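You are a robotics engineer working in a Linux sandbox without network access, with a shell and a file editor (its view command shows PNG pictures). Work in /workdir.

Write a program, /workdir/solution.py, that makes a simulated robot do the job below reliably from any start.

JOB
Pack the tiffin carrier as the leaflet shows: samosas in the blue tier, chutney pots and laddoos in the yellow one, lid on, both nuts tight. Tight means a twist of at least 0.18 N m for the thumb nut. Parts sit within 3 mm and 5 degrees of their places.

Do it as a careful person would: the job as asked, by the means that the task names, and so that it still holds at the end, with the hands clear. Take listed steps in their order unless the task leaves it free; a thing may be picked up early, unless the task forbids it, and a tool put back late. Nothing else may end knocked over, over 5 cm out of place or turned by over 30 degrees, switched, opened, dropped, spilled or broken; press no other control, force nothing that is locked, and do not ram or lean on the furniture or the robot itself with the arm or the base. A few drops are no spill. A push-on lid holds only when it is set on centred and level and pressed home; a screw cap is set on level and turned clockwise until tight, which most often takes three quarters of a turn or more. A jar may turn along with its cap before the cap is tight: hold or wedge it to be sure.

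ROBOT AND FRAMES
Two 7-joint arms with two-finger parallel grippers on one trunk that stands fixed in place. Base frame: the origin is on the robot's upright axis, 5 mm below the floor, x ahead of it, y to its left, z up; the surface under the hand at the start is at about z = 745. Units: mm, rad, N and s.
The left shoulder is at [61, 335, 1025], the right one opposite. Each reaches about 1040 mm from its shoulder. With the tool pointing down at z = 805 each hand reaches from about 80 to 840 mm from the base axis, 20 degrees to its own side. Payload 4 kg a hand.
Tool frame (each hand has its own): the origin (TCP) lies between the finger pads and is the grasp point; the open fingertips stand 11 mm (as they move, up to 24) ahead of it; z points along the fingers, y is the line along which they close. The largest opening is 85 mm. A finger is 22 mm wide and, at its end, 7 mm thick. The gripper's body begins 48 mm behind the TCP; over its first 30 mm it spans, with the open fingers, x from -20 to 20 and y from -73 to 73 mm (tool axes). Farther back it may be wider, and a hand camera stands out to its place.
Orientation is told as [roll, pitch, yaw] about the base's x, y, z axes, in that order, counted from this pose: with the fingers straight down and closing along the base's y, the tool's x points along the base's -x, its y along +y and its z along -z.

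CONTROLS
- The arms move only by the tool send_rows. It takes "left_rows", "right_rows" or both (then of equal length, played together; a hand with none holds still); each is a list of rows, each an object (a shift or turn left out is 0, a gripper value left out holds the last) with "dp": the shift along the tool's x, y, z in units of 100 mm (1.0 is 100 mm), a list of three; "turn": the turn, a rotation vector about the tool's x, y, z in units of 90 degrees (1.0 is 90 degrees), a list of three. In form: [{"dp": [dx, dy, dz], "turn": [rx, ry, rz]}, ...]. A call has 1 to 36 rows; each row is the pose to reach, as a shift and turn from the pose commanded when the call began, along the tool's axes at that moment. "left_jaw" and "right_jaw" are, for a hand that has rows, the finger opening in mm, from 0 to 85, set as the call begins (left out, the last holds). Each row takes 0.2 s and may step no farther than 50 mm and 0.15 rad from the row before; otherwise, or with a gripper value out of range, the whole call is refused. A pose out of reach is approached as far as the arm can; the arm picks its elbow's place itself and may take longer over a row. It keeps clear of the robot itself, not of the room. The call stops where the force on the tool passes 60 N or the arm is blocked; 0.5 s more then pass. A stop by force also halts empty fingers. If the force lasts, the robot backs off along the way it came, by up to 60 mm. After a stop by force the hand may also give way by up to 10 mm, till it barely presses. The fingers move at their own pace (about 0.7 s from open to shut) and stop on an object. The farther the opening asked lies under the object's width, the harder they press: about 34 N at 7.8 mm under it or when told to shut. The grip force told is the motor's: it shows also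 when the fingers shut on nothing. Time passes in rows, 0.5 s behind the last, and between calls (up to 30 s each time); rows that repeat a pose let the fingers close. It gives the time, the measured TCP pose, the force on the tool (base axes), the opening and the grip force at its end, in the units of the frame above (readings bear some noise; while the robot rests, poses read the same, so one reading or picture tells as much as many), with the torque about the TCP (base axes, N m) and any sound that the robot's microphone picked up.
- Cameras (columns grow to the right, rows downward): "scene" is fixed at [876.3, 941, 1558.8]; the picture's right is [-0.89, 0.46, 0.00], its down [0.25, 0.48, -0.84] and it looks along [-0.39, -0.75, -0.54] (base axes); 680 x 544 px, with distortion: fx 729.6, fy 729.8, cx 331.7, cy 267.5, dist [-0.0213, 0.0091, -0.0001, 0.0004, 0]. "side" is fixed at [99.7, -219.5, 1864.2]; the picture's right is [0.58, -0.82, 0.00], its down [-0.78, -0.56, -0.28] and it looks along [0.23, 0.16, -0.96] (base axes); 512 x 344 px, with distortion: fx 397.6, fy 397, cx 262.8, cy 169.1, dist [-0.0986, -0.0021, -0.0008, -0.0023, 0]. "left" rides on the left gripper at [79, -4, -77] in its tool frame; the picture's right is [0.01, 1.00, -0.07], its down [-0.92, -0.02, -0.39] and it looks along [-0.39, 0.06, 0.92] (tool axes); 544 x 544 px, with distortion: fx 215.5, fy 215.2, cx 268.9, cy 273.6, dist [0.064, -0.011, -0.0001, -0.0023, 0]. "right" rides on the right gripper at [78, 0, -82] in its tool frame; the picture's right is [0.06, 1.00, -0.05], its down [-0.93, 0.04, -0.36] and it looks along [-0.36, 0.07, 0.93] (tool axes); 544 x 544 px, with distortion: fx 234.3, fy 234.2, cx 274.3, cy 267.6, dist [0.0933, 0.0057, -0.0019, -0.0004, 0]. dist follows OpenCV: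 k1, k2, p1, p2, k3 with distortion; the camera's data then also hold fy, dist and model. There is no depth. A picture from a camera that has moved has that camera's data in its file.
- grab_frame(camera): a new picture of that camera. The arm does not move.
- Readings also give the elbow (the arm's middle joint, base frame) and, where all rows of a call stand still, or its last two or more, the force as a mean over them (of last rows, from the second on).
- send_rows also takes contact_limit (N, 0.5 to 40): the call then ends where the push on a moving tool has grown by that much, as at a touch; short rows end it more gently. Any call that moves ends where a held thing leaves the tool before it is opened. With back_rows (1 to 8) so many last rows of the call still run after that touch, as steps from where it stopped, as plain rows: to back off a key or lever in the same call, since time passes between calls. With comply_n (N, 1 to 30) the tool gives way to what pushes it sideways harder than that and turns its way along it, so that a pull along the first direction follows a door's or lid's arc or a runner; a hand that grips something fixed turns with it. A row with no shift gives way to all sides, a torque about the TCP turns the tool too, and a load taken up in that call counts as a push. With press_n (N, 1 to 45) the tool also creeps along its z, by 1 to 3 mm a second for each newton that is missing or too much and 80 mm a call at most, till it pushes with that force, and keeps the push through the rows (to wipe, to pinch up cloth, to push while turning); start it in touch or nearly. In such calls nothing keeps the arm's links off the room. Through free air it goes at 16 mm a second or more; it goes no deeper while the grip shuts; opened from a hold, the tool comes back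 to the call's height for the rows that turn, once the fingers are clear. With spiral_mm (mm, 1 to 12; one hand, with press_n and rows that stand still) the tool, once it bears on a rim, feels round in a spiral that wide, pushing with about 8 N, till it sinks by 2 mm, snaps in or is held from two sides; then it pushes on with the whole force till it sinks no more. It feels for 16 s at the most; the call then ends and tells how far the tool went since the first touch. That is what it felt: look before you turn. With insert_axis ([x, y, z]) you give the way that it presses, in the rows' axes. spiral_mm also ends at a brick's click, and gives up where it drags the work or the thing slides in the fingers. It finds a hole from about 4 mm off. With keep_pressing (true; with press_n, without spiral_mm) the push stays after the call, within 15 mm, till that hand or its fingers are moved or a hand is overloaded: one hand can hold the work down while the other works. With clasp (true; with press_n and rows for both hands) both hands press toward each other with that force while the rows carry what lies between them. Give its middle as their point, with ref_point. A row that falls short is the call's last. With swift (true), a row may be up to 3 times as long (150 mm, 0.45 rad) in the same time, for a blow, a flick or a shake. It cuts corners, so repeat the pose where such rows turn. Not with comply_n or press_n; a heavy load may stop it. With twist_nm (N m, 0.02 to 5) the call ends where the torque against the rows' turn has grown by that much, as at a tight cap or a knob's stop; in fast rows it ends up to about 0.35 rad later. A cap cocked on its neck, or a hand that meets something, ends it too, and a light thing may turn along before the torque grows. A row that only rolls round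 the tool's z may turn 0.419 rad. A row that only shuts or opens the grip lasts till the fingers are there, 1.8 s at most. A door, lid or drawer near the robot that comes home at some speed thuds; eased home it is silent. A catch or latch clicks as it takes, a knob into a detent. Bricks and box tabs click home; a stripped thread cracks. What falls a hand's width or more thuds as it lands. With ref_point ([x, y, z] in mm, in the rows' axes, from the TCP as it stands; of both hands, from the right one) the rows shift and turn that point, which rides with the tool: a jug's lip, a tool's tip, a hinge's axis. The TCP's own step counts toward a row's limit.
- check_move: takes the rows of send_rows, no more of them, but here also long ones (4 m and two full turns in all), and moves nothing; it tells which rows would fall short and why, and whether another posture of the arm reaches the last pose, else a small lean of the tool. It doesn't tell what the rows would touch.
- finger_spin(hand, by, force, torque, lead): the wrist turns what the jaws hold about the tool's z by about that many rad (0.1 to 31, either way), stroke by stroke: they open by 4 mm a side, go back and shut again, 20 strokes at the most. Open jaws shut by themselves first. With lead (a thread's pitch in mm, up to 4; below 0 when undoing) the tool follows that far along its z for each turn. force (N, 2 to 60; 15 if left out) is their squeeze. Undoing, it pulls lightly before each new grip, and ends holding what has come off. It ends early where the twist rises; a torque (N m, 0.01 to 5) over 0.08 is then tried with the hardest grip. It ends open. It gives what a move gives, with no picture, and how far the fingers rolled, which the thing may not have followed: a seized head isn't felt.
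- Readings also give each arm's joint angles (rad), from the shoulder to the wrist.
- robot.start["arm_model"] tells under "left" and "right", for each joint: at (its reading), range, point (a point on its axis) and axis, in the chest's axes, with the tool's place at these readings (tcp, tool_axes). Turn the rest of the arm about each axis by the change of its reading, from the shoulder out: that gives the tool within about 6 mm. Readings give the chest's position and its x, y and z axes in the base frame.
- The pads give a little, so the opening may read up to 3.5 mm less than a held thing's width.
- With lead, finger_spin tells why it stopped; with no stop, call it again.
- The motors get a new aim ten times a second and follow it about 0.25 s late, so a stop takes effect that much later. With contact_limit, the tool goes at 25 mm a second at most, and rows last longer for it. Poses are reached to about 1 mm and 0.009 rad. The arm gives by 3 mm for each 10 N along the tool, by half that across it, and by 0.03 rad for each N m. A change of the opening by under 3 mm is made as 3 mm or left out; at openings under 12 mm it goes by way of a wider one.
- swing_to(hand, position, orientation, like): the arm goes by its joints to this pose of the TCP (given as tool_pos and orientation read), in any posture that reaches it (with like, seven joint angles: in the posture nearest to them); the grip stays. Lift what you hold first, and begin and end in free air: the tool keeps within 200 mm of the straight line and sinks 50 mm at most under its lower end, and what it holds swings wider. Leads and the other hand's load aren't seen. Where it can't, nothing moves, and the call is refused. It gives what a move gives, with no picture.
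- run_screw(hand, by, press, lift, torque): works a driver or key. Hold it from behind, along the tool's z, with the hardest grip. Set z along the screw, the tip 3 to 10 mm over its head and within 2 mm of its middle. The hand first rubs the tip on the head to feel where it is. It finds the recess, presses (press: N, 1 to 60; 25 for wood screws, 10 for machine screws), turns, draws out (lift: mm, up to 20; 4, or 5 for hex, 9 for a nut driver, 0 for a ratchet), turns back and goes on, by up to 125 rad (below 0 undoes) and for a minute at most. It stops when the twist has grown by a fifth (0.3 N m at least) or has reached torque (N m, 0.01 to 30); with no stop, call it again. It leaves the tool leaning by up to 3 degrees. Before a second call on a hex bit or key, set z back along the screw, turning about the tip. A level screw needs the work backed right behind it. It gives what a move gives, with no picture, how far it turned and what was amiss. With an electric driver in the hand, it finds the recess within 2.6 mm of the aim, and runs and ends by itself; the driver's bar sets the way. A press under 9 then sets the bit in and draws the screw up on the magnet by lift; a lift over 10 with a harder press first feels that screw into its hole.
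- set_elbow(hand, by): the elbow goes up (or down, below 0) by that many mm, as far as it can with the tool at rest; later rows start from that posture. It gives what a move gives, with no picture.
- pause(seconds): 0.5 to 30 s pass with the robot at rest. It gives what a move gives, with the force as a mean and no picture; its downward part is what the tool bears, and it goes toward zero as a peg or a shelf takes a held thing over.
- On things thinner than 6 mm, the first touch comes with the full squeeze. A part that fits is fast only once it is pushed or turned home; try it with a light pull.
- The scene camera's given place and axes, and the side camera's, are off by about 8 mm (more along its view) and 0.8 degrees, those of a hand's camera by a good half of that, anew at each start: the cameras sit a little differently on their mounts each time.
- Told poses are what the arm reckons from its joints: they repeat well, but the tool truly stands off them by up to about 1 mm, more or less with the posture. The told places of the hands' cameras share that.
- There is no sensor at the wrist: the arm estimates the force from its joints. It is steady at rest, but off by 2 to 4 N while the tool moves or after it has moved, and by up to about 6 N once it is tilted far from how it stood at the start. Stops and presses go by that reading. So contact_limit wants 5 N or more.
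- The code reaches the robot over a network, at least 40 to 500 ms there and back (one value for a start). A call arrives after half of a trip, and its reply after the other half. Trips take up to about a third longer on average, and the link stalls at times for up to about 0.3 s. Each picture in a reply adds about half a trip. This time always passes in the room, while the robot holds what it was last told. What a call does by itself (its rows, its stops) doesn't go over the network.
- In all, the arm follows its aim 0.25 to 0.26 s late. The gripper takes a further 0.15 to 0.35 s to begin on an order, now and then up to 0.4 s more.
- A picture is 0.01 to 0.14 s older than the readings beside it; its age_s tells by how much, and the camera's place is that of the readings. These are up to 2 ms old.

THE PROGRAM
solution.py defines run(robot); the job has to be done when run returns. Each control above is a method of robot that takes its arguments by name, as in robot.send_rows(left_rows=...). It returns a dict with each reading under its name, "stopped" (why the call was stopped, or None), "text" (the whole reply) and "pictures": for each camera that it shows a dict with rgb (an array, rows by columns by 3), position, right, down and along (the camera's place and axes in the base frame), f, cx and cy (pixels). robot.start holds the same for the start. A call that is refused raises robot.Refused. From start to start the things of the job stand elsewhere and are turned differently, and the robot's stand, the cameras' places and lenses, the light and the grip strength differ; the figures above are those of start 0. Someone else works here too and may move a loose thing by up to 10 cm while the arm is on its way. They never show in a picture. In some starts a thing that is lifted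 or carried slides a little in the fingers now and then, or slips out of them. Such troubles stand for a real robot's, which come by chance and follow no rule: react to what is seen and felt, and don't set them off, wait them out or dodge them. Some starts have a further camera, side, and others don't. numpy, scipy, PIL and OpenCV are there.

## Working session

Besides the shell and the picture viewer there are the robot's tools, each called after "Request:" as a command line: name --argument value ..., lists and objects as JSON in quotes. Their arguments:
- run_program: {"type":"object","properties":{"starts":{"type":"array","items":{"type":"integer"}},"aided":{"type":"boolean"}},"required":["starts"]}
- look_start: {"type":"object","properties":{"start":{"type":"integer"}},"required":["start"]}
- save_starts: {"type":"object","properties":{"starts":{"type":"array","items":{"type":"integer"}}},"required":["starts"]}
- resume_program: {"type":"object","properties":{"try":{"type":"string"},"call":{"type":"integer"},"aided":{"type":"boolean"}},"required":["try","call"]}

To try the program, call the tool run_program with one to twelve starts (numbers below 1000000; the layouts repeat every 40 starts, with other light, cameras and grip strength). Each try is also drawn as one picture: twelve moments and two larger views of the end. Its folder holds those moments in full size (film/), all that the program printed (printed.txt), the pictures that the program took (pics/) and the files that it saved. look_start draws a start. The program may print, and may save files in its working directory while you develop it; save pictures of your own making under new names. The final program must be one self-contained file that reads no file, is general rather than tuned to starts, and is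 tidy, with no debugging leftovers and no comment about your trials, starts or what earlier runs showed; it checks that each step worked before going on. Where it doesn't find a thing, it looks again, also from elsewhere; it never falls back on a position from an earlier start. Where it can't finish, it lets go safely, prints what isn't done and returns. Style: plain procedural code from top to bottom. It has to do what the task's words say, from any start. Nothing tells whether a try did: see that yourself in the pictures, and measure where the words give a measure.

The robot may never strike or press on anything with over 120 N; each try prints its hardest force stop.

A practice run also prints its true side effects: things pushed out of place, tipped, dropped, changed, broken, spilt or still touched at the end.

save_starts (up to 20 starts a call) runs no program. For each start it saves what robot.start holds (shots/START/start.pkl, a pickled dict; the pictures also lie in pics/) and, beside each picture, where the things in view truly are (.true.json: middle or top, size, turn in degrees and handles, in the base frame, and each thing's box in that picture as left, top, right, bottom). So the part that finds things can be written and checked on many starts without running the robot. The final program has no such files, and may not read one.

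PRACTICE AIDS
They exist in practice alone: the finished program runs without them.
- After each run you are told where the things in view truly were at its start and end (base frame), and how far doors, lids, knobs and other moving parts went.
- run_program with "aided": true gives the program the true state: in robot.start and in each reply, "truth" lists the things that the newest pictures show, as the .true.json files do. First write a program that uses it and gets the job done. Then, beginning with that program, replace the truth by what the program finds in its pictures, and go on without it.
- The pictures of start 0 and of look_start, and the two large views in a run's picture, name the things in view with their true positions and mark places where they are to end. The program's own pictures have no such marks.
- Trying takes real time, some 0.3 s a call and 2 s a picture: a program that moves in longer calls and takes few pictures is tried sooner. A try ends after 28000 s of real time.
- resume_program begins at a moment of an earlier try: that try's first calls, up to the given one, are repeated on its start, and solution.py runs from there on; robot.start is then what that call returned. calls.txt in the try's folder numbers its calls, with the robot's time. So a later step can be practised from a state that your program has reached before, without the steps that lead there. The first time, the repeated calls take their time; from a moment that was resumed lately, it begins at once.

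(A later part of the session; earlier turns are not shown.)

```bash
cd /workdir && cat mk.sh && wc -l src/*.py && cat src/a_head.py src/d_motion.py
```

```text
#!/bin/sh
cd /workdir
if [ "$1" = final ]; then cat src/[a-y]_*.py > solution.py; else cat src/[a-y]_*.py $1 src/z_debug.py > solution.py; fi
python3 -m py_compile solution.py
   69 src/a_head.py
  161 src/b_shapes.py
  438 src/c_vision.py
  310 src/d_motion.py
  228 src/e_plan.py
  540 src/f_job.py
  128 src/g_nuts.py
   44 src/h_run.py
  106 src/z_debug.py
 2024 total
"""Packs the tiffin carrier: blue tier, samosas, yellow tier, pots, laddoos, lid, nuts.

Lengths are in mm and angles in rad. The parts' shapes are given at a nominal size; their true
size, their places and the height of the board are measured with the hand cameras.
A thing's pose is the middle of its underside (p) and its axes (R).
"""
from itertools import product
from types import SimpleNamespace

import cv2
import numpy as np
from scipy.spatial.transform import Rotation

HANDS = ("left", "right")
SIDE = {"left": 1, "right": -1}
OTHER = {"left": "right", "right": "left"}
SHOULDER = {hand: np.array([60.0, 330.0 * SIDE[hand], 1025.0]) for hand in HANDS}
UP = np.array([0.0, 0.0, 1.0])
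FINGERS_DOWN = np.diag([-1.0, 1.0, -1.0])
CAMERA_MOUNT = np.array([80.0, 0.0, -79.0])
UPPER_ARM, FOREARM, HAND_LENGTH = 421.0, 314.0, 309.5

state = SimpleNamespace()


# ---------------------------------------------------------------- geometry

def norm(v):
    return np.linalg.norm(v, axis=-1)


def heading(angle):
    return np.array([np.cos(angle), np.sin(angle), 0.0])


def bearing(v):
    return np.arctan2(v[1], v[0])


def wrap(angle, period=2 * np.pi):
    return (angle + period / 2) % period - period / 2


def rotation(vector):
    return cv2.Rodrigues(np.asarray(vector, float))[0]


def rotation_vector(R):
    return Rotation.from_matrix(R).as_rotvec()


def spin(angle):
    return rotation(angle * UP)


def lean_of(axis):
    """The rotation vector that tips the vertical onto this axis."""
    return heading(bearing(axis) + np.pi / 2) * np.arctan2(norm(axis[:2]), axis[2])


def tool_axes(yaw, lean=(0, 0, 0)):
    """The axes of a tool that points down, leans by a rotation vector and is then turned by yaw."""
    return spin(yaw) @ rotation(lean) @ FINGERS_DOWN


def yaw_and_lean(R):
    lean = lean_of(-R[:, 2])
    yaw = bearing(rotation(-lean) @ -R[:, 0])
    return yaw, spin(-yaw) @ lean


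# ---------------------------------------------------------------- moving the arms

PARK = {hand: np.array([270.0, 350.0 * SIDE[hand], 1060.0]) for hand in HANDS}


def measured(hand):
    angles = state.reading[hand + "_orientation"]
    return np.array(state.reading[hand + "_tool_pos"], float), Rotation.from_euler("xyz", angles).as_matrix() @ FINGERS_DOWN


def opening(hand):
    return state.reading[hand + "_grip_width"]


def squeeze(hand):
    return state.reading[hand + "_finger_force"]


def cruise_height():
    """The TCP height at which the hand, and anything in it, passes over the rods and the lid's handle."""
    return state.board + 36 + 132 * state.scale


def winding(hand, p, R, near=2.95):
    """How far the last joint is wound from its one end, 0 to 2 pi, with the tool in this pose."""
    turn = SIDE[hand] * (yaw_and_lean(R)[0] - bearing(p - HAND_LENGTH * R[:, 2] - SHOULDER[hand]))
    return near + wrap(turn - near)


def wound(hand, p, amount):
    """The axes of the upright tool at p with this winding."""
    return tool_axes(bearing(p - SHOULDER[hand]) + SIDE[hand] * amount)


def reachable(hand, p, R):
    """Whether the arm takes this pose within its joints' ranges and clear of the other, parked hand."""
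    wrist = p - HAND_LENGTH * R[:, 2]
    arm = wrist - SHOULDER[hand]
    length = norm(arm)
    if not 248 < length < 720 or apart(wrist, SHOULDER[hand]) < 170:
        return False
    slope = np.arcsin(arm[2] / length) - np.arccos((length ** 2 + FOREARM ** 2 - UPPER_ARM ** 2) / (2 * length * FOREARM))
    forearm = heading(bearing(arm)) * np.cos(slope) + UP * np.sin(slope)
    room = min(apart(p, PARK[OTHER[hand]]), apart(wrist, PARK[OTHER[hand]]))
    bend = np.arccos(np.clip(forearm @ R[:, 2], -1, 1))
    least_bend = 0.0 if R[2, 2] < -0.995 else 0.45
    return least_bend <= bend < 1.88 and room > 200 and 0.2 < winding(hand, p, R) < 5.65


def play(paths, jaw=None, **options):
    """Sends each of these hands through its poses, a row for each, in one call. Gives the reason if it was stopped."""
    for hand, poses in paths.items():
        p0, R0 = state.aim[hand]
        options[hand + "_rows"] = [{"dp": ((p - p0) @ R0 / 100).tolist(),
                                    "turn": (rotation_vector(R0.T @ R) / (np.pi / 2)).tolist()} for p, R in poses]
        if jaw is not None:
            options[hand + "_jaw"] = float(np.clip(jaw, 0, 85))
    state.reading = state.robot.send_rows(**options)
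    for hand, poses in paths.items():
        state.aim[hand] = measured(hand) if state.reading["stopped"] else poses[-1]
    return state.reading["stopped"]


def send(hand, poses, jaw=None, **options):
    """Sends the tool through any number of poses. Gives the reason if it was stopped."""
    poses = [pose for start, end in zip([state.aim[hand]] + poses, poses) for pose in line(start, end, 49)]
    for first in range(0, len(poses), 36):
        if play({hand: poses[first:first + 36]}, jaw, **options):
            break
    return state.reading["stopped"]


def line(start, end, step):
    """The poses along a straight move."""
    (p0, R0), (p1, R1) = start, end
    turn = rotation_vector(R1 @ R0.T)
    count = int(max(1, np.ceil(norm(p1 - p0) / step), np.ceil(norm(turn) / 0.145)))
    return [(p0 + (p1 - p0) * k / count, rotation(turn * k / count) @ R0) for k in range(1, count + 1)]


def move(hand, p, R=None, step=30, jaw=None, **options):
    """Moves straight, by step mm a row. Gives the reason if it was stopped."""
    R = state.aim[hand][1] if R is None else R
    return send(hand, line(state.aim[hand], (p, R), step) + [(p, R)], jaw, **options)


def move_by(hand, shift, step=30, **options):
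    return move(hand, state.aim[hand][0] + shift, step=step, **options)


def set_jaw(hand, jaw):
    aim = state.aim[hand]
    if send(hand, [aim] * 5, jaw):
        send(hand, [aim] * 3)


def travel(hand, p, R, jaw=None):
    """Goes up, across above everything, and down to a pose. Tells whether it got there."""
    if OTHER[hand] not in state.resting:
        park(OTHER[hand])
    state.resting.discard(hand)
    return cross(hand, p, R, jaw)


def wrist_turn(hand, p, R):
    """The turn about the vertical that takes the tool to a pose without passing the last joint's ends."""
    p0, R0 = state.aim[hand]
    now = winding(hand, p0, R0, np.pi - state.reading[hand + "_joint angles"][6])
    rough = SIDE[hand] * (winding(hand, p, R) - now)
    return rough + wrap(yaw_and_lean(R)[0] - yaw_and_lean(R0)[0] - rough)


def cross(hand, p, R, jaw=None):
    """Like travel, but leaves the other hand where it is."""
    p0, R0 = state.aim[hand]
    (yaw0, lean0), (_, lean1) = yaw_and_lean(R0), yaw_and_lean(R)
    turn = wrist_turn(hand, p, R)
    a, b = (np.r_[q[:2], max(q[2], cruise_height())] for q in (p0, p))
    count = int(max(1, np.ceil(norm(b - a) / (35 if state.held else 48)), np.ceil((abs(turn) + norm(lean1 - lean0)) / 0.14)))
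    poses = line((p0, R0), (a, R0), 30) + [(a, R0)] if a[2] > p0[2] + 1 else []
    poses += [(a + (b - a) * s, tool_axes(yaw0 + turn * s, lean0 + (lean1 - lean0) * s)) for s in np.arange(1, count + 1) / count]
    if b[2] > p[2] + 1:
        poses += [(b, R)] + line((b, R), (p, R), 25)
    stopped = send(hand, poses + [(p, R)], jaw)
    if arrived(hand, p, R):
        return True
    state.aim[hand] = measured(hand)
    if not stopped:
        unwind(hand)
    return False


def arrived(hand, p, R):
    p1, R1 = measured(hand)
    return norm(p1 - p) < 6 and norm(rotation_vector(R1 @ R.T)) < 0.05


def unwind(hand):
    """Brings an arm that fell short back to its plain posture, with the elbow up."""
    move_by(hand, max(0, cruise_height() + 60 - state.aim[hand][0][2]) * UP)
    p = PARK[hand] + [100, 0, 0]
    try:
        state.reading = state.robot.swing_to(hand=hand, position=p.tolist(), orientation=[0, 0, SIDE[hand] * 1.0],
                                             like=[0, 0.2, 0, 1.8, 0, 1.15, np.pi - 1.0])
    except state.robot.Refused:
        pass
    state.aim[hand] = measured(hand)


def park(hand):
    cross(hand, PARK[hand], wound(hand, PARK[hand], 0.5))
    state.resting.add(hand)


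def settle(hand, p, R, lever=0.0):
    """Puts the tool exactly over p. The joints stick a little, so it always comes in from the same side."""
    bias, twist = np.zeros(3), 0.0
    detour = spin(bearing(p - SHOULDER[hand])) @ [0, 4, 5]
    for _ in range(5):
        goal = (p + bias, spin(twist) @ R)
        aside = (goal[0] + detour, spin(0.03) @ goal[1])
        send(hand, line(state.aim[hand], aside, 25) + [aside] + line(aside, goal, 3.5) + [goal])
        p1, R1 = measured(hand)
        error, turn = p - p1, rotation_vector(R @ R1.T)[2]
        if norm(error[:2]) + abs(turn) * lever < 0.45:
            break
        bias, twist = bias + error, twist + turn


# ---------------------------------------------------------------- looking

def picture(hand):
    data = state.robot.grab_frame(camera=hand)["pictures"][hand]
    return make_picture(hand, data, measured(hand), opening(hand))


def view_place(target, R, ahead, aside):
    """The TCP's place at cruise height from which the camera sees the target at these slopes off the tool's axis."""
    ray = R @ [-ahead, aside, 1]
    offset = R @ CAMERA_MOUNT
    return target - offset + ray * (cruise_height() + offset[2] - target[2]) / ray[2]


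def pictures_of(hand, target, slopes, R=None):
    """Pictures of a point from above, one for each pair of slopes, from as near as the arm gets."""
    R = state.aim[hand][1] if R is None else R
    pics = []
    for ahead, aside in slopes:
        p = view_place(target, R, ahead, aside)
        outward = (p - HAND_LENGTH * R[:, 2] - SHOULDER[hand]) * [1, 1, 0]
        p += outward * (np.clip(norm(outward), 220, 675) / norm(outward) - 1)
        amount = winding(hand, p, R, winding(hand, target, R))
        if travel(hand, p, spin(SIDE[hand] * (np.clip(amount, 0.2, 5.65) - amount)) @ R):
            pics.append(picture(hand))
    return pics


def views_round(thing):
    """Close, slanting pictures of a thing from all round, as far as there is room for the hand."""
    hand = min(HANDS, key=lambda h: abs(apart(thing.p, SHOULDER[h]) - 420))
    points = obstacles(thing, thing.p)
    pics = []
    for amount in np.linspace(0.4, 5.5, 6):
        R = wound(hand, thing.p, amount)
        places = [middle(thing) - R @ [ahead, 0, height] for height in (65, 85, 110, 150) for ahead in (-50, 0, 80)]
        places = [p for p in places if within_reach(hand, p, R) and clearance(p, R, 70, 70, points) > 8]
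        if places and travel(hand, places[0], R, 70):
            pics.append(picture(hand))
    return pics


def survey(hand, shift=(0, 0, 0)):
    """Pictures of one hand's half of the work from high above."""
    pics = []
    for x, y in ((480, 320), (650, 300), (600, 80), (470, 40)):
        p = np.array([x, y * SIDE[hand], 1070.0]) + shift
        if travel(hand, p, wound(hand, p, 0.3), jaw=50):
            pics.append(picture(hand))
    return pics


def calibration_views(hand, target):
    """Pictures with the wrist turned and leaning in many ways, which tell how the camera sits on the hand."""
    pics = []
    outward = bearing(target - SHOULDER[hand])
    for amount, way, lean in ((0.8, 1.9, 0.5), (1.6, 0, 0), (2.8, -1.9, 0.5), (4.0, 1.9, 0.45), (5.0, 0, 0)):
        R = rotation(lean * heading(outward + SIDE[hand] * way + np.pi / 2)) @ wound(hand, target, amount)
        if travel(hand, view_place(target, R, 0.1, 0) - 25 * R[:, 2], R):
            pics.append(picture(hand))
    return pics


def first_look():
    """Calibrates the hand cameras on the coloured things, then finds all things and the board's height."""
    pics = []
    for hand in HANDS:
        overview = survey(hand)
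        for pic in overview:
            detect(TIERS, [pic])
            detect(("pot", "samosa"), [pic])
        depth = np.mean([t.p[0] for t in state.things] or [WORK_MIDDLE[0]])
        target = np.array([np.clip(depth + 30, 440, 560), 100 * SIDE[hand] - 40, state.board])
        pics += overview + calibration_views(hand, target)
    if state.things:
        fit(state.things, pics, (14, 10, 7, 4, 3, 2), calibrate=True)
        state.board = np.median([t.p[2] for t in state.things])
    state.things = []
    detect_all(pics)
    if state.things:
        fit(state.things, pics, (3, 2, 1.5, 1.5), calibrate=True)
        state.board = np.median([t.p[2] for t in state.things])
    state.footings = [t.p[:2] for t in state.things if abs(t.p[2] - state.board) < 3 and tilt(t) < 0.05]
    state.back = max((t.p[0] for t in state.things), default=WORK_MIDDLE[0]) + 45


def detect_all(pics, height=0.0):
    for kinds in (TIERS, ("lid",), ("frame",), SMALL):
        detect(kinds, pics, height)


def search(kind):
    """Looks over the whole work for missing things, from other places each time."""
    pics = []
    for shift in ((0, 0, 0), (-70, 40, -60), (10, -50, 0)):
        if missing(kind):
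            for hand in HANDS:
                pics += survey(hand, shift)
            if state.stack:
                locate_carrier(pics)
            for thing in [t for t in state.things if not t.packed and agreement(t, nearest_pictures(t, pics), 2) < 0.5]:
                forget(thing)
            for height in (0, 25, 50, 75, 95):
                detect_all(pics, height)
            if missing(kind):
                detect_leaning(kind, pics)
    return not missing(kind)


def forget(thing):
    state.things = [t for t in state.things if t is not thing]


def locate_carrier(pics):
    """Finds the carrier by its topmost part, and takes along all that is packed. Tells whether it was seen."""
    top = state.stack[-1]
    p, R = top.p, top.R
    if not locate(top, pics):
        return False
    turn = spin(wrap(bearing(top.R[:, 0]) - bearing(R[:, 0]), np.pi))
    top.R = turn @ R
    for thing in state.things:
        if thing.packed and thing is not top:
            thing.p, thing.R = top.p + turn @ (thing.p - p), turn @ thing.R
    frame = state.stack[0]
    if top is not frame:
        frame.p, frame.R = at(top, -SEAT[top.kind] * UP), top.R
        fit_rods(frame, pics, 0.5)
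    return True


def check_neighbours(thing, pics):
    """Finds anew the things round this one that are no longer where they were."""
    for other in state.things:
        if other is thing or (other.packed and other is not state.stack[-1]) or apart(other.p, thing.p) > 230:
            continue
        clear = [pic for pic in pics if shows(pic, other, 0.7)]
        if clear and agreement(other, clear, 2.5) < 0.45:
            locate_carrier(pics) if other.packed else locate(other, pics)
```

```bash
cd /workdir && cat src/e_plan.py src/f_job.py
```

```text
# ---------------------------------------------------------------- choosing grips and places

# For each grip: the width between the fingers, the play added to take hold and the play added to let go.
GRIP = {"samosa": (44.2, 13, 3), "laddoo": (35.1, 14, 4), "pot": (40.9, 13, 4), "nut": (24.7, 13, 10),
        "cross": (25.5, 10, 9), "wall": (3.8, 16, 12), "lid": (12.8, 22, 14), "frame": (5.8, 26, 18)}


def in_carrier(thing):
    return thing.kind in DELICATE and bool(state.stack) and apart(thing.p, state.stack[0].p) < TIER_INSIDE


def grips(thing):
    """The ways to take a thing: the tool's pose, the jaw's openings and how much each way is disliked."""
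    kind, axes = thing.kind, thing.R
    pitches = [(0, a, 0) for a in (0, -0.2, 0.2, -0.4, 0.4)]
    if kind in TIERS:
        diagonals = np.radians([135, 45] if kind == "blue" else [135])
        holds = [("cross", (0, 0, TIER_FLOOR), a, -2.4, pitches[:1], 0) for a in diagonals]
        holds += [("wall", 73.5 * heading(a) + 31 * UP, a, 9, pitches, 60) for a in np.radians([50, 90, 130, -50, -90, -130])]
    elif kind == "lid":
        holds = [(kind, (0, 0, 32.3), 0, 12, [(a, b, 0) for a in (0, -0.15, 0.15, -0.3, 0.3) for _, b, _ in pitches], 0)]
    elif kind == "frame":
        holds = [(kind, (side * ROD_SPAN, 0, 68), 0, 17, pitches, 0) for side in (-1, 1)]
    elif kind == "samosa":
        holds = [(kind, 5.6 * heading(a) + 10.4 * UP, a, 3.9, pitches, 0) for a in np.radians([0, 120, 240])]
    else:
        height, depth = {"pot": (28, 10), "laddoo": (13.6, 5), "nut": (7, 3.8)}[kind]
        lean = lean_of(thing.R[:, 2])
        axes = rotation(lean)
        ways = bearing(lean) + np.arange(1 if np.sin(norm(lean)) > 0.6 else 12) * np.pi / 12
        if norm(lean) > 0.1:
            pitches = [(0, side * norm(lean) + a, 0) for side in (-1, 1) for a in np.linspace(-0.9, 0.9, 13)]
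        if norm(lean) > 0.7:
            height, depth = SHAPES[kind].height / 2, 5
        holds = [(kind, height * UP, a, depth, pitches, 0) for a in ways]
    options = []
    for name, point, closing, depth, leans, dislike in holds:
        width, to_take, to_release = GRIP[name]
        to_take = 7 if in_carrier(thing) else to_take
        width *= 1 if name == "cross" else state.scale
        for flip in (-1, 1):
            for lean in leans:
                R = axes @ tool_axes(closing + flip * np.pi / 2, lean)
                slant = norm(lean_of(-R[:, 2]))
                if slant < 1.0:
                    p = at(thing, point) + R[:, 2] * (depth - (kind == "nut") * 8 * slant - fingertip(width))
                    options.append(SimpleNamespace(name=name, p=p, R=R, width=width, take=width + to_take,
                                                   release=width + to_release, cost=dislike + 60 * slant))
    return options


def clearance(p, R, shut, jaw, points):
    """How near the gripper and its camera get to any of these points, coming along the tool's axis and closing."""
    x, y, z = ((points - p) @ R).T
    y, tip, inner, half = np.abs(y), fingertip(shut), shut / 2, jaw / 2
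    pieces = [(-11, 11, inner, half + 7, tip), (-11, 11, inner, half + 10, tip - 19),
              (-14, 14, inner, half + 16, tip - 32), (-20, 20, inner, half + 32, tip - 42),
              (-20, 20, 0, 74, -48), (-46, 46, 0, 50, -76), (20, 108, 0, 30, -62)]
    gaps = [np.max([x0 - x, x - x1, y0 - y, y - y1, z - end], 0) for x0, x1, y0, y1, end in pieces]
    return np.min(gaps, initial=50)


def drop_height(p, R, grip, points):
    """From how high food has to be let go for the fingers to stay clear of the dividers and the other food."""
    return next((h for h in np.arange(0.5, 14, 0.5) if clearance(p + h * UP, R, grip.width, grip.release, points) > 1.2),
                np.inf)


def height_of_hand(p, R, jaw):
    """The height of the lowest corner of the fingers, or of the gripper and its camera less a margin."""
    corners = [box((-11, 11), (-jaw / 2 - 7, jaw / 2 + 7), (fingertip(jaw),)), box((-60, 120), (-45, 45), (-55,))]
    return (p + np.vstack(corners) @ R.T)[:, 2].min()


def obstacles(thing, centre):
    """Points on the other things round a place."""
    near = [t for t in state.things if t is not thing and apart(t.p, centre) < 240]
    return np.vstack([np.zeros((0, 3))] + [at(t, SHAPES[t.kind].surface) for t in near])


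def crowding(p, R, grip, points, floor):
    """A cost for a tight spot, and for the camera's standing towards the leaflet; infinite where the hand touches."""
    gap = clearance(p, R, grip.width, grip.take, points)
    if gap < 0.5 or height_of_hand(p, R, grip.width) < floor + 0.5:
        return np.inf
    rear = max(q[0] - 0.55 * (q[2] - state.board) for q in (p + R @ [108, 0, -62], p - 150 * R[:, 2] + [50, 0, 0]))
    return 200 / gap * (gap < 20) + 2 * max(0, rear - state.back)


def make_place(anchor, local, yaw=None, closing=None):
    """A place for a thing, in an anchor's axes: its turn there, or for round things the way the jaws should close."""
    return SimpleNamespace(anchor=anchor, local=np.array(local, float), yaw=yaw, closing=closing)


def spot_on_board(p, yaw=None):
    return make_place(make_thing("board", (p[0], p[1], state.board), np.eye(3)), (0, 0, 0), yaw)


def turns_into(thing, grip, place):
    """The rotations that take a gripped thing into a place."""
    lean = lean_of(thing.R[:, 2] if tilt(thing) < 2.5 else -grip.R[:, 2])
    upright = rotation(-heading(bearing(lean)) * min(tilt(thing), 1.25))
    base = bearing(place.anchor.R[:, 0])
    if place.yaw is not None:
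        angles = base + place.yaw - bearing(upright @ thing.R[:, 0]) + np.arange(0, 6.2, SHAPES[thing.kind].period)
    elif place.closing is not None:
        angles = base + place.closing - bearing(upright @ grip.R[:, 1]) + np.array([0, np.pi])
    else:
        angles = np.arange(8) * np.pi / 4
    return [spin(a) @ upright for a in angles]


def within_reach(hand, p, R):
    return reachable(hand, p, R) and reachable(hand, np.r_[(p - 50 * R[:, 2])[:2], cruise_height()], R)


def plan(thing, places):
    """The best hand, grip and turn for taking a thing to one of these places, or None."""
    points, floor = obstacles(thing, thing.p), lowest(thing)
    picks = []
    for grip in grips(thing):
        hands = [hand for hand in HANDS if within_reach(hand, grip.p, grip.R)]
        cost = grip.cost + crowding(grip.p, grip.R, grip, points, floor) if hands else np.inf
        picks += [(cost + apart(grip.p, SHOULDER[hand]) / 40 + 6 * (hand in state.resting)
                   + state.random.uniform(0, 1 + 25 * state.setbacks), hand, grip) for hand in hands]
    surroundings = [obstacles(thing, at(place.anchor, place.local)) for place in places]
    best = SimpleNamespace(cost=np.inf, pick_cost=np.inf)
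    for pick_cost, hand, grip in sorted(picks, key=lambda pick: pick[0]):
        if pick_cost >= best.cost - 2 or pick_cost > best.pick_cost + 15:
            break
        for number, (place, points) in enumerate(zip(places, surroundings)):
            packing = place.anchor.kind != "board"
            for turn in turns_into(thing, grip, place):
                R = turn @ grip.R
                p = at(place.anchor, place.local + SHAPES[thing.kind].waist * UP) + turn @ (grip.p - middle(thing))
                if (packing and thing.kind in SMALL and R[2, 2] > -0.999) or not within_reach(hand, p, R):
                    continue
                if packing:
                    cost = 4 * (R[:, 0] @ (p - place.anchor.p) > 10) + 4 * drop_height(p, R, grip, points)
                    cost += 5 * (apart(p, SHOULDER[OTHER[hand]]) < 670)
                else:
                    cost = number + crowding(p, R, grip, points, state.board - 1)
                cost += pick_cost + 0.5 * abs(winding(hand, p, R) - winding(hand, grip.p, grip.R))
                if cost < best.cost:
                    best = SimpleNamespace(cost=cost, pick_cost=pick_cost, hand=hand, grip=grip, place=place, R=R)
    return best if best.cost < np.inf else None


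def plan_nudge(thing, place):
    """The best hand and high, light grip for sliding food that lies a little off into its place, or None."""
    goal = at(place.anchor, place.local)
    if thing.kind == "samosa":
        turn = spin(wrap(bearing(place.anchor.R[:, 0]) + place.yaw - bearing(thing.R[:, 0]), SHAPES["samosa"].period))
        width, offset, ways = 38.6, 5.1, bearing(thing.R[:, 0]) + np.radians([0, 120, 240])
    else:
        turn = np.eye(3)
        width, offset, ways = 35.0, 0.0, bearing(goal - place.anchor.p) + np.radians([90, 80, 100])
    points = obstacles(thing, goal)
    width *= state.scale
    options = []
    for way in ways:
        reach = state.scale * (offset * heading(way) + 15 * UP) + fingertip(width) * UP
        p = np.r_[thing.p[:2], goal[2]] + reach
        for hand, R in ((hand, tool_axes(way + flip * np.pi / 2)) for hand in HANDS for flip in (-1, 1)):
            ends = [(p, R), (goal + turn @ reach, turn @ R)]
            gap = min(clearance(*end, width, width + 6, points) for end in ends)
            if gap > -1.5 and all(within_reach(hand, *end) for end in ends):
                cost = -10 * min(gap, 1.5) + 6 * (hand in state.resting) + state.random.uniform(0, 1 + 5 * state.setbacks)
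                options.append(SimpleNamespace(cost=cost, hand=hand, width=width, p=p, R=R, goal=ends[1]))
    return min(options, key=lambda option: option.cost, default=None)


def plan_push(thing, place):
    """The best hand and line for the shut fingers to push food that has fallen into a tier towards its place, or None."""
    points, own = obstacles(thing, thing.p), at(thing, SHAPES[thing.kind].surface)
    shift = (at(place.anchor, place.local) - middle(thing)) * [1, 1, 0]
    centre = np.r_[middle(thing)[:2], at(place.anchor, DIVIDER_TOP * UP)[2] + fingertip(0)]
    options = []
    for swerve, lift, quarter in product((0, -0.4, 0.4, -0.8, 0.8, -1.1, 1.1), (3, 7, 11), range(4)):
        way = heading(bearing(shift) + swerve)
        R = tool_axes(bearing(way) + quarter * np.pi / 2)
        starts = [centre + lift * UP - back * way for back in range(50, 10, -1)]
        p = next((p - 3 * way for p in starts if clearance(p, R, 0, 0, own) < 0), None)
        if p is not None and clearance(p, R, 0, 0, points) > 1:
            length = 3 + max(norm(shift) * np.cos(swerve), 3)
            cost = 20 * abs(swerve) + lift + 8 * (quarter % 2 == 0) + state.random.uniform(0, 1 + 5 * state.setbacks)
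            options += [SimpleNamespace(cost=cost + 6 * (hand in state.resting), hand=hand, p=p, R=R, shift=length * way)
                        for hand in HANDS if within_reach(hand, p, R) and clearance(p + length * way, R, 0, 0, points) > 0]
    return min(options, key=lambda option: option.cost, default=None)


def board_grid(margin):
    """Points that lie this far inside the area spanned by the things that stood level on the board."""
    hull = cv2.convexHull(np.array(state.footings, np.float32))
    x, y, width, depth = cv2.boundingRect(hull)
    return np.array([(a, b, state.board) for a in range(x, x + width, 8) for b in range(y, y + depth, 8)
                     if cv2.pointPolygonTest(hull, (float(a), float(b)), True) > margin]).reshape(-1, 3)


def distance_to(thing, points):
    """How far points are from a thing's footprint, ears included."""
    distance = apart(points, thing.p) - state.scale * (28 if thing.kind == "samosa" else SHAPES[thing.kind].radius)
    if thing.kind in LARGE:
        for side in (-1, 1):
            distance = np.minimum(distance, apart(points, at(thing, (side * ROD_SPAN, 0, 0))) - 12)
    return distance


def stretch(points):
    """The distance from the farther shoulder."""
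    return np.maximum(*(apart(points, SHOULDER[hand]) for hand in HANDS))


def free_spots(thing, reserved=(), avoid=(), hands=HANDS):
    """The best free spots on the board where one of these hands reaches a thing, and both hands if that can be."""
    grid = board_grid(14)
    radius = state.scale * (98 if thing.kind in LARGE else 28)
    others = [t for t in state.things if t is not thing] + list(reserved)
    room = np.min([distance_to(t, grid) - 12 * (t.kind == "frame") for t in others], 0) - radius
    nearest = np.min([apart(grid, SHOULDER[hand]) for hand in hands], 0)
    cost = -np.minimum(room, 30) + 0.3 * np.maximum(stretch(grid) - 660, 0) + apart(grid, thing.p) / 50
    spots = []
    for i in np.argsort(cost):
        if room[i] > 3 and 270 < nearest[i] < 680 and len(spots) < 8 and all(apart(grid[i], p) > 35 for p in [*spots, *avoid]):
            spots.append(grid[i])
    return [spot_on_board(p) for p in spots]


# ---------------------------------------------------------------- taking and setting down

TWO_VIEWS = ((0.1, -0.28), (0.1, 0.28))


def holds(hand, grip):
    """Whether the thing is in the hand: a firm grip is felt, a light one is checked in a picture."""
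    if grip.name not in DELICATE:
        return squeeze(hand) > 3 and max(1.5, grip.width - 6) < opening(hand) < grip.width + 6
    fit_in_hand(hand, [picture(hand)])
    return state.held.score > 0.4


def mean_squeeze(hand, count):
    forces = []
    for _ in range(count):
        send(hand, [state.aim[hand]])
        forces.append(squeeze(hand))
    return np.mean(forces)


def close_lightly(hand, jaw):
    """Closes to an opening by the shortest stroke that the jaws make. Gives their force."""
    set_jaw(hand, jaw + 3.4)
    set_jaw(hand, jaw)
    return mean_squeeze(hand, 4)


def lift_gently(hand, width):
    """Closes farther and farther till a delicate thing stays gripped just off the ground. Gives the pose of closing.

    Asked for a millimetre less than a thing's width, the jaws would crush it. They land up to half a millimetre off
    what is asked, so each opening is tried till they land on its tight side.
    """
    needed = 0.45
    for jaw in width - np.arange(0.25, 2, 0.15):
        for _ in range(12):
            force = close_lightly(hand, jaw)
            if not 0.15 < force < min(0.9, 0.45 + opening(hand) - jaw):
                break
        if force > 0.25:
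            pose = measured(hand)
            move_by(hand, 6 * UP, step=6)
            if mean_squeeze(hand, 7) > needed:
                return pose
            move_by(hand, -6 * UP, step=2)
            needed = max(needed - 0.06, 0.27)
        if force > 1.3:
            break
    return None


def close_on(hand, grip):
    """Shuts the jaws, as hard as the thing bears. Gives the tool's pose in which they met it, or None."""
    if grip.name in DELICATE:
        return lift_gently(hand, grip.width)
    set_jaw(hand, grip.width - 4 if grip.name == "nut" else 0)
    return measured(hand) if holds(hand, grip) else None


def pick_up(thing, way):
    """Looks at a thing once more and takes it. Tells whether it is in the hand."""
    hand, grip = way.hand, way.grip
    local_p, local_R = (grip.p - middle(thing)) @ thing.R, thing.R.T @ grip.R
    sides = sorted((-0.42, 0.42), key=lambda s: abs(apart(view_place(thing.p, grip.R, 0.05, s), SHOULDER[hand]) - 450))
< truncated lines 296-443 >
..."Lowers a part over the rods, trying round about where it comes to rest on their tips.

    entry is how far above its place it would come to rest then. Tells whether it went in.
    """
    hand = way.hand
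    lever = ROD_SPAN if state.held.kind in LARGE else 0.0
    for attempt in range(14):
        offset = 0.8 * np.sqrt(attempt) * heading(2.4 * attempt)
        twist = 0.006 * (0, 0, 1, -1)[attempt % 4] * (attempt > 5)
        settle(hand, p + offset + (entry + 4) * UP, spin(twist) @ R, lever)
        move_by(hand, -(height_above(hand, p) - entry + 5) * UP, step=1, contact_limit=5)
        if not holds(hand, way.grip):
            return False
        if height_above(hand, p) < entry - 3.2:
            if entry > 12:
                move_by(hand, -(height_above(hand, p) - 4) * UP, step=3, contact_limit=9)
            move_by(hand, -(height_above(hand, p) + 1.5) * UP, step=1, contact_limit=6)
            if height_above(hand, p) < 5.5:
                return True
        move_by(hand, (entry + 5 - height_above(hand, p)) * UP, step=6)
    return False


def put_into_carrier(way):
    """Brings the held thing to its place in the carrier. Tells whether it was let go there."""
    hand, thing = way.hand, state.held
    top = state.stack[-1]
    large = thing.kind in LARGE
    pics = pictures_of(hand, middle(top), [(-0.2, 0)] if large else TWO_VIEWS, way.R)
    if not still_held(hand, way.grip) or not pics:
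        return False
    fit_in_hand(hand, pics)
    blank_out(pics[-1], at(thing, np.vstack([SHAPES[thing.kind].parts[0][0], SHAPES[thing.kind].surface]) * [1.03, 1.03, 1]))
    for pic in pics:
        pic.free = pics[-1].free
    if not (agreement(top, pics, 2, details=False, in_sight=0.05) > 0.4 if large else locate_carrier(pics)):
        state.carrier_lost = True
        return False
    entry = state.scale * {"samosa": 13, "laddoo": 13, "pot": 8.9, "nut": 7.8}.get(
        thing.kind, ROD_TOP - SEAT.get(thing.kind, 0) - EAR_UNDERSIDE.get(thing.kind, 0))
    p, R = tool_at_place(way)
    there = travel(hand, p + (entry + 12) * UP, R)
    if not still_held(hand, way.grip) or not there:
        return False
    p, R = tool_at_place(way)
    if thing.kind in DELICATE:
        p = p + min(drop_height(p, R, way.grip, obstacles(thing, p)), 14) * UP
        settle(hand, p + 11 * UP, R, 20)
        move_by(hand, -height_above(hand, p) * UP, step=1.5, contact_limit=5)
    elif not feel_in(way, p, R, entry):
        still_held(hand, way.grip)
        return False
    let_go(hand, way.grip)
    if thing.kind in SOFT:
        thing.p[2] = at(top, TIER_FLOOR * UP)[2]
    return True


def nudge(thing, way):
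    """Slides food that lies in its quarter into its exact place. Tells whether it is there."""
    hand = way.hand
    if not travel(hand, way.p + 30 * UP, way.R, way.width + 6):
        return False
    if agreement(thing, [picture(hand)], 2) > 0.4:
        settle(hand, way.p + 9 * UP, way.R, 20)
        if not move_by(hand, -height_above(hand, way.p) * UP, step=1.5, contact_limit=5):
            for jaw in way.width - np.arange(0, 8, 0.3):
                force = close_lightly(hand, jaw)
                if force > 0.4 or (force > 0.15 and opening(hand) > jaw + 0.65):
                    break
            for gain in (1.0, 0.8, 0.6):
                move(hand, state.aim[hand][0] + gain * (way.goal[0] - measured(hand)[0]), way.goal[1], step=1)
            set_jaw(hand, opening(hand) + 4)
        move_by(hand, 24 * UP, step=6)
    inspect(hand)
    return thing.packed


def push(thing, way):
    """Pushes food that can't be gripped in its tier towards its place. Tells whether it is there."""
    hand = way.hand
    if not travel(hand, way.p + 35 * UP, way.R, 0):
        return False
    if not move(hand, way.p, step=2, contact_limit=5):
        move_by(hand, way.shift, step=1.5, contact_limit=5)
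        move_by(hand, -2 * way.shift / norm(way.shift))
    move_by(hand, 35 * UP, step=6)
    inspect(hand)
    return thing.packed


def shift_aside(thing, *choices):
    """Moves a thing to a spot on the board, from the first of these lists that allows it. Tells whether it is there."""
    way = next(filter(None, (plan(thing, places) for places in choices)), None)
    return way is not None and pick_up(thing, way) and set_down(way)


# ---------------------------------------------------------------- the steps of the job

LEAFLET = {"blue": "the blue tier on the frame", "samosa": "the samosas in the blue tier",
           "yellow": "the yellow tier on the blue one", "pot": "the chutney pots in the yellow tier",
           "laddoo": "the laddoos in the yellow tier", "lid": "the lid on", "nut": "the nuts on their rods"}


def places_for(kind):
    """Where the leaflet shows such things."""
    if kind in LARGE:
        return [make_place(the("frame"), SEAT[kind] * UP, yaw=0.0)]
    if kind == "nut":
        return [make_place(the("frame"), (side * ROD_SPAN, 0, SEAT["nut"] + 6)) for side in (-1, 1)]
    angles = np.radians({"samosa": (45, 135, 225, 315), "pot": (45, 225), "laddoo": (135, 315)}[kind])
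    points = [QUARTER_RADIUS[kind] * heading(a) + TIER_FLOOR * UP for a in angles]
    if kind == "samosa":
        return [make_place(the("blue"), p, yaw=a) for p, a in zip(points, angles)]
    return [make_place(the("yellow"), p, closing=a + np.pi / 2) for p, a in zip(points, angles)]


def off_place(thing, place):
    return norm(thing.p - at(place.anchor, place.local))


def sits_in(thing, place):
    """Whether a thing is in its place, within the job's limits less a margin for measuring; a nut, on its rod."""
    goal = at(place.anchor, place.local)
    if thing.kind == "nut":
        return apart(middle(thing), goal) < 5 and -14 < lowest(thing) - goal[2] < 6
    turn = 0 if place.yaw is None else wrap(bearing(thing.R[:, 0]) - bearing(place.anchor.R[:, 0]) - place.yaw,
                                            SHAPES[thing.kind].period)
    share = np.clip(0.65 + 0.07 * (thing.tries + thing.packed), 0.72, 1.0)
    high = 2.1 * share if thing.kind == "laddoo" else 3.5
    angle = max(abs(turn), 0.7 * tilt(thing))
    return apart(thing.p, goal) < 3 * share and -3.5 < thing.p[2] - goal[2] < high and angle < np.radians(5) * share


def in_place(thing):
    """Whether a small thing sits in one of its places on the carrier as it now stands."""
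    due = bool(state.stack) and thing.kind in CONTENTS[state.stack[-1].kind]
    return due and any(sits_in(thing, place) for place in places_for(thing.kind))


def look_at_carrier(hand, R=None):
    """Takes close pictures of the carrier and finds it in them; searches if it is gone. Gives the pictures."""
    for attempt in range(3):
        before = state.stack[-1].p
        pics = pictures_of(hand, middle(state.stack[-1]), TWO_VIEWS, R)
        if locate_carrier(pics):
            if apart(before, state.stack[-1].p) < 15:
                state.carrier_lost = False
                return pics
        elif not locate_carrier(look_round(hand, before)):
            locate_carrier(survey("left") + survey("right"))
    return []


def inspect_part(hand, part):
    """Looks whether a tier or the lid sits in its place, and notes it if so."""
    pics = pictures_of(hand, middle(part), TWO_VIEWS)
    if locate(part, pics):
        frame = make_thing("frame", np.r_[part.p[:2], the("frame").p[2]], spin(bearing(part.R[:, 0])))
        on_the_rods = apart(frame.p, the("frame").p) < 8 and abs(frame.R[:, 0] @ the("frame").R[:, 1]) < 0.08
        if on_the_rods and sits_in(part, make_place(frame, SEAT[part.kind] * UP, 0.0)):
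            part.packed, part.R = True, frame.R
            state.stack.append(part)
            locate_carrier(pics)


def inspect(hand, R=None):
    """Looks into the carrier and notes which of the things in view sit in their places. Tells whether it was seen."""
    pics = look_at_carrier(hand, R)
    for thing in [t for t in state.things if t.kind in CONTENTS[state.stack[-1].kind] and apart(t.p, the("frame").p) < 100]:
        if locate(thing, pics):
            thing.packed = in_place(thing)
        elif pics and (not thing.packed or (thing.kind in SOFT and agreement(thing, pics, 2) < 0.3)):
            thing.packed = False
            find_fallen(hand, thing)
    return bool(pics)


def nearest_hand(p):
    return min(HANDS, key=lambda hand: apart(SHOULDER[hand], p))


def check_lie(thing):
    """Looks closely at food that may lie on the wrong face: a laddoo that stands too high, or a pot after a fall."""
    if thing.kind == "laddoo" and (tilt(thing) > 0.05 or not -2.5 < off_floor(thing) < 1.3):
        pics = views_round(thing)
        if locate(thing, pics):
            find_lie(thing, pics)
    if thing.kind == "pot" and "pot" in state.fallen:
        pics = views_round(thing)
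        if locate(thing, pics):
            find_pot_lid(thing, pics)


def open_steps():
    """The kinds of things that are still to be packed, in the leaflet's order."""
    return [kind for kind in LEAFLET if sum(t.packed for t in state.things if t.kind == kind) < COUNT[kind]]


def pack(kind):
    """Puts things of a kind into their places till all are there or an earlier step needs mending. False if it is stuck."""
    state.setbacks = 0
    dead_ends = []
    for _ in range(4 * COUNT[kind] + 14):
        if state.carrier_lost:
            look_at_carrier(nearest_hand(the("frame").p))
        if open_steps()[:1] != [kind]:
            return True
        loose = [t for t in state.things if t.kind == kind and not t.packed]
        if not loose:
            unseen = missing(kind)
            if not search(kind) and missing(kind) == unseen:
                return False
            continue
        loose.sort(key=lambda t: apart(t.p, the("frame").p))
        thing = loose[state.setbacks // 4 % len(loose)]
        state.setbacks = 0 if advance(thing, dead_ends) else state.setbacks + 1
        if state.setbacks % 4 == 3 and apart(thing.p, the("frame").p) > 100:
            state.doubted.append(thing)
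            forget(thing)
            search(kind)
    return False


def advance(thing, dead_ends):
    """Packs a thing, or else sets it down nearer upright or within better reach. Tells whether that worked."""
    check_lie(thing)
    others = [t for t in state.things if t.kind == thing.kind and t is not thing]
    places = [place for place in places_for(thing.kind) if all(off_place(t, place) > 25 for t in others)]
    distance = apart(thing.p, the("frame").p)
    if in_carrier(thing):
        return mend(thing, places)
    if thing.kind in LARGE and (distance < 140 or tilt(thing) > 0.2):
        if distance < 8:
            inspect_part(nearest_hand(thing.p), thing)
        return thing.packed or shift_aside(thing, free_spots(thing) + state.vacated)
    if tilt(thing) < 0.08:
        way = plan(thing, places)
        if way is not None:
            return carry_in(thing, way)
        dead_ends.append(thing.p)
    goals = [at(place.anchor, place.local) for place in places]
    able = [hand for hand in HANDS if any(hand == nearest_hand(p) or apart(p, SHOULDER[hand]) < 670 for p in goals)]
    return shift_aside(thing, free_spots(thing, avoid=dead_ends, hands=able), free_spots(thing, avoid=dead_ends))


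def mend(thing, places):
    """Deals with food that lies amiss in its tier: slides it, takes it out again or pushes it. Tells whether that worked."""
    place = min(places, key=lambda place: off_place(thing, place))
    if thing.kind in SOFT and off_place(thing, place) < 14 and tilt(thing) < 0.2 and abs(off_floor(thing)) < 4:
        way = plan_nudge(thing, place)
        if way is not None:
            thing.tries += 1
            return nudge(thing, way)
    way = plan(thing, free_spots(thing))
    if way is None and thing.kind == "laddoo":
        ball = turned(thing, -lean_of(thing.R[:, 2]))
        thing.p, thing.R = ball.p, ball.R
        way = plan(thing, free_spots(thing))
    if way is not None and state.setbacks % 4 < 3:
        return pick_up(thing, way) and set_down(way)
    way = plan_push(thing, place)
    return way is not None and push(thing, way)


def carry_in(thing, way):
    """Takes a thing, puts it into the carrier and checks it there. If it won't go in, sets it down again.

    Before a tier or the lid covers food, that is checked once more.
    """
    if thing.kind in LARGE and not (inspect(way.hand, way.R) and open_steps()[0] == thing.kind):
        return False
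    origin = thing.p.copy()
    if not pick_up(thing, way):
        return False
    if put_into_carrier(way):
        thing.tries += 1
        if thing.kind in LARGE:
            inspect_part(way.hand, thing)
        else:
            inspect(way.hand)
    elif state.held is not None:
        way.place, way.R = make_place(make_thing("board", origin, np.eye(3)), (0, 0, 0)), way.grip.R
        set_down(way)
    return thing.packed


def handy(frame, limit):
    """Whether both hands reach all over the frame, and each has a rod on its own side."""
    rods = sorted(at(frame, [(-ROD_SPAN, 0, 0), (ROD_SPAN, 0, 0)]), key=lambda p: -p[1])
    return (stretch(frame.p) < limit and abs(frame.R[0, 0]) < 0.6
            and all(apart(rod, SHOULDER[hand]) < limit + 25 for rod, hand in zip(rods, HANDS)))


def in_the_way(frame):
    """The things that a frame in this pose, with the tiers on it, would touch or nearly touch."""
    edge = at(frame, np.vstack([lathe([(TIER_RADIUS, 0), (45, 0), (15, 0)], sides=24), box((-97, 97), (-9, 9), (0,))]))
    return [t for t in state.things if t.kind != "frame" and apart(t.p, frame.p) < 230 and distance_to(t, edge).min() < 10]


def set_up_frame():
    """Makes sure that the frame stands where both hands can work on it; moves it no more than it must."""
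    state.setbacks = 0
    for _ in range(12):
        if missing("frame") and not search("frame"):
            return False
        frame = the("frame")
        if handy(frame, 655):
            frame.packed = True
            state.stack = [frame]
            return True
        yaw = bearing(frame.R[:, 0])
        least = np.clip(wrap(yaw - np.pi / 2, np.pi), -0.5, 0.5)
        options = [make_thing("frame", p, spin(np.pi / 2 + a)) for p in board_grid(20) for a in (least, -0.5, 0, 0.5)]
        options = [(goal, in_the_way(goal)) for goal in options if handy(goal, 642)]
        if not options:
            return False
        goal, blockers = min(options, key=lambda o: apart(o[0].p, frame.p) + 30 * abs(wrap(bearing(o[0].R[:, 0]) - yaw, np.pi))
                             + sum(500 if t.kind in LARGE else 70 for t in o[1]))
        if blockers:
            thing = blockers[state.setbacks % len(blockers)]
            done = shift_aside(thing, free_spots(thing, [goal]))
        else:
            done = shift_aside(frame, [spot_on_board(goal.p, bearing(goal.R[:, 0]))])
        state.setbacks = 0 if done else state.setbacks + 1
    return False
```

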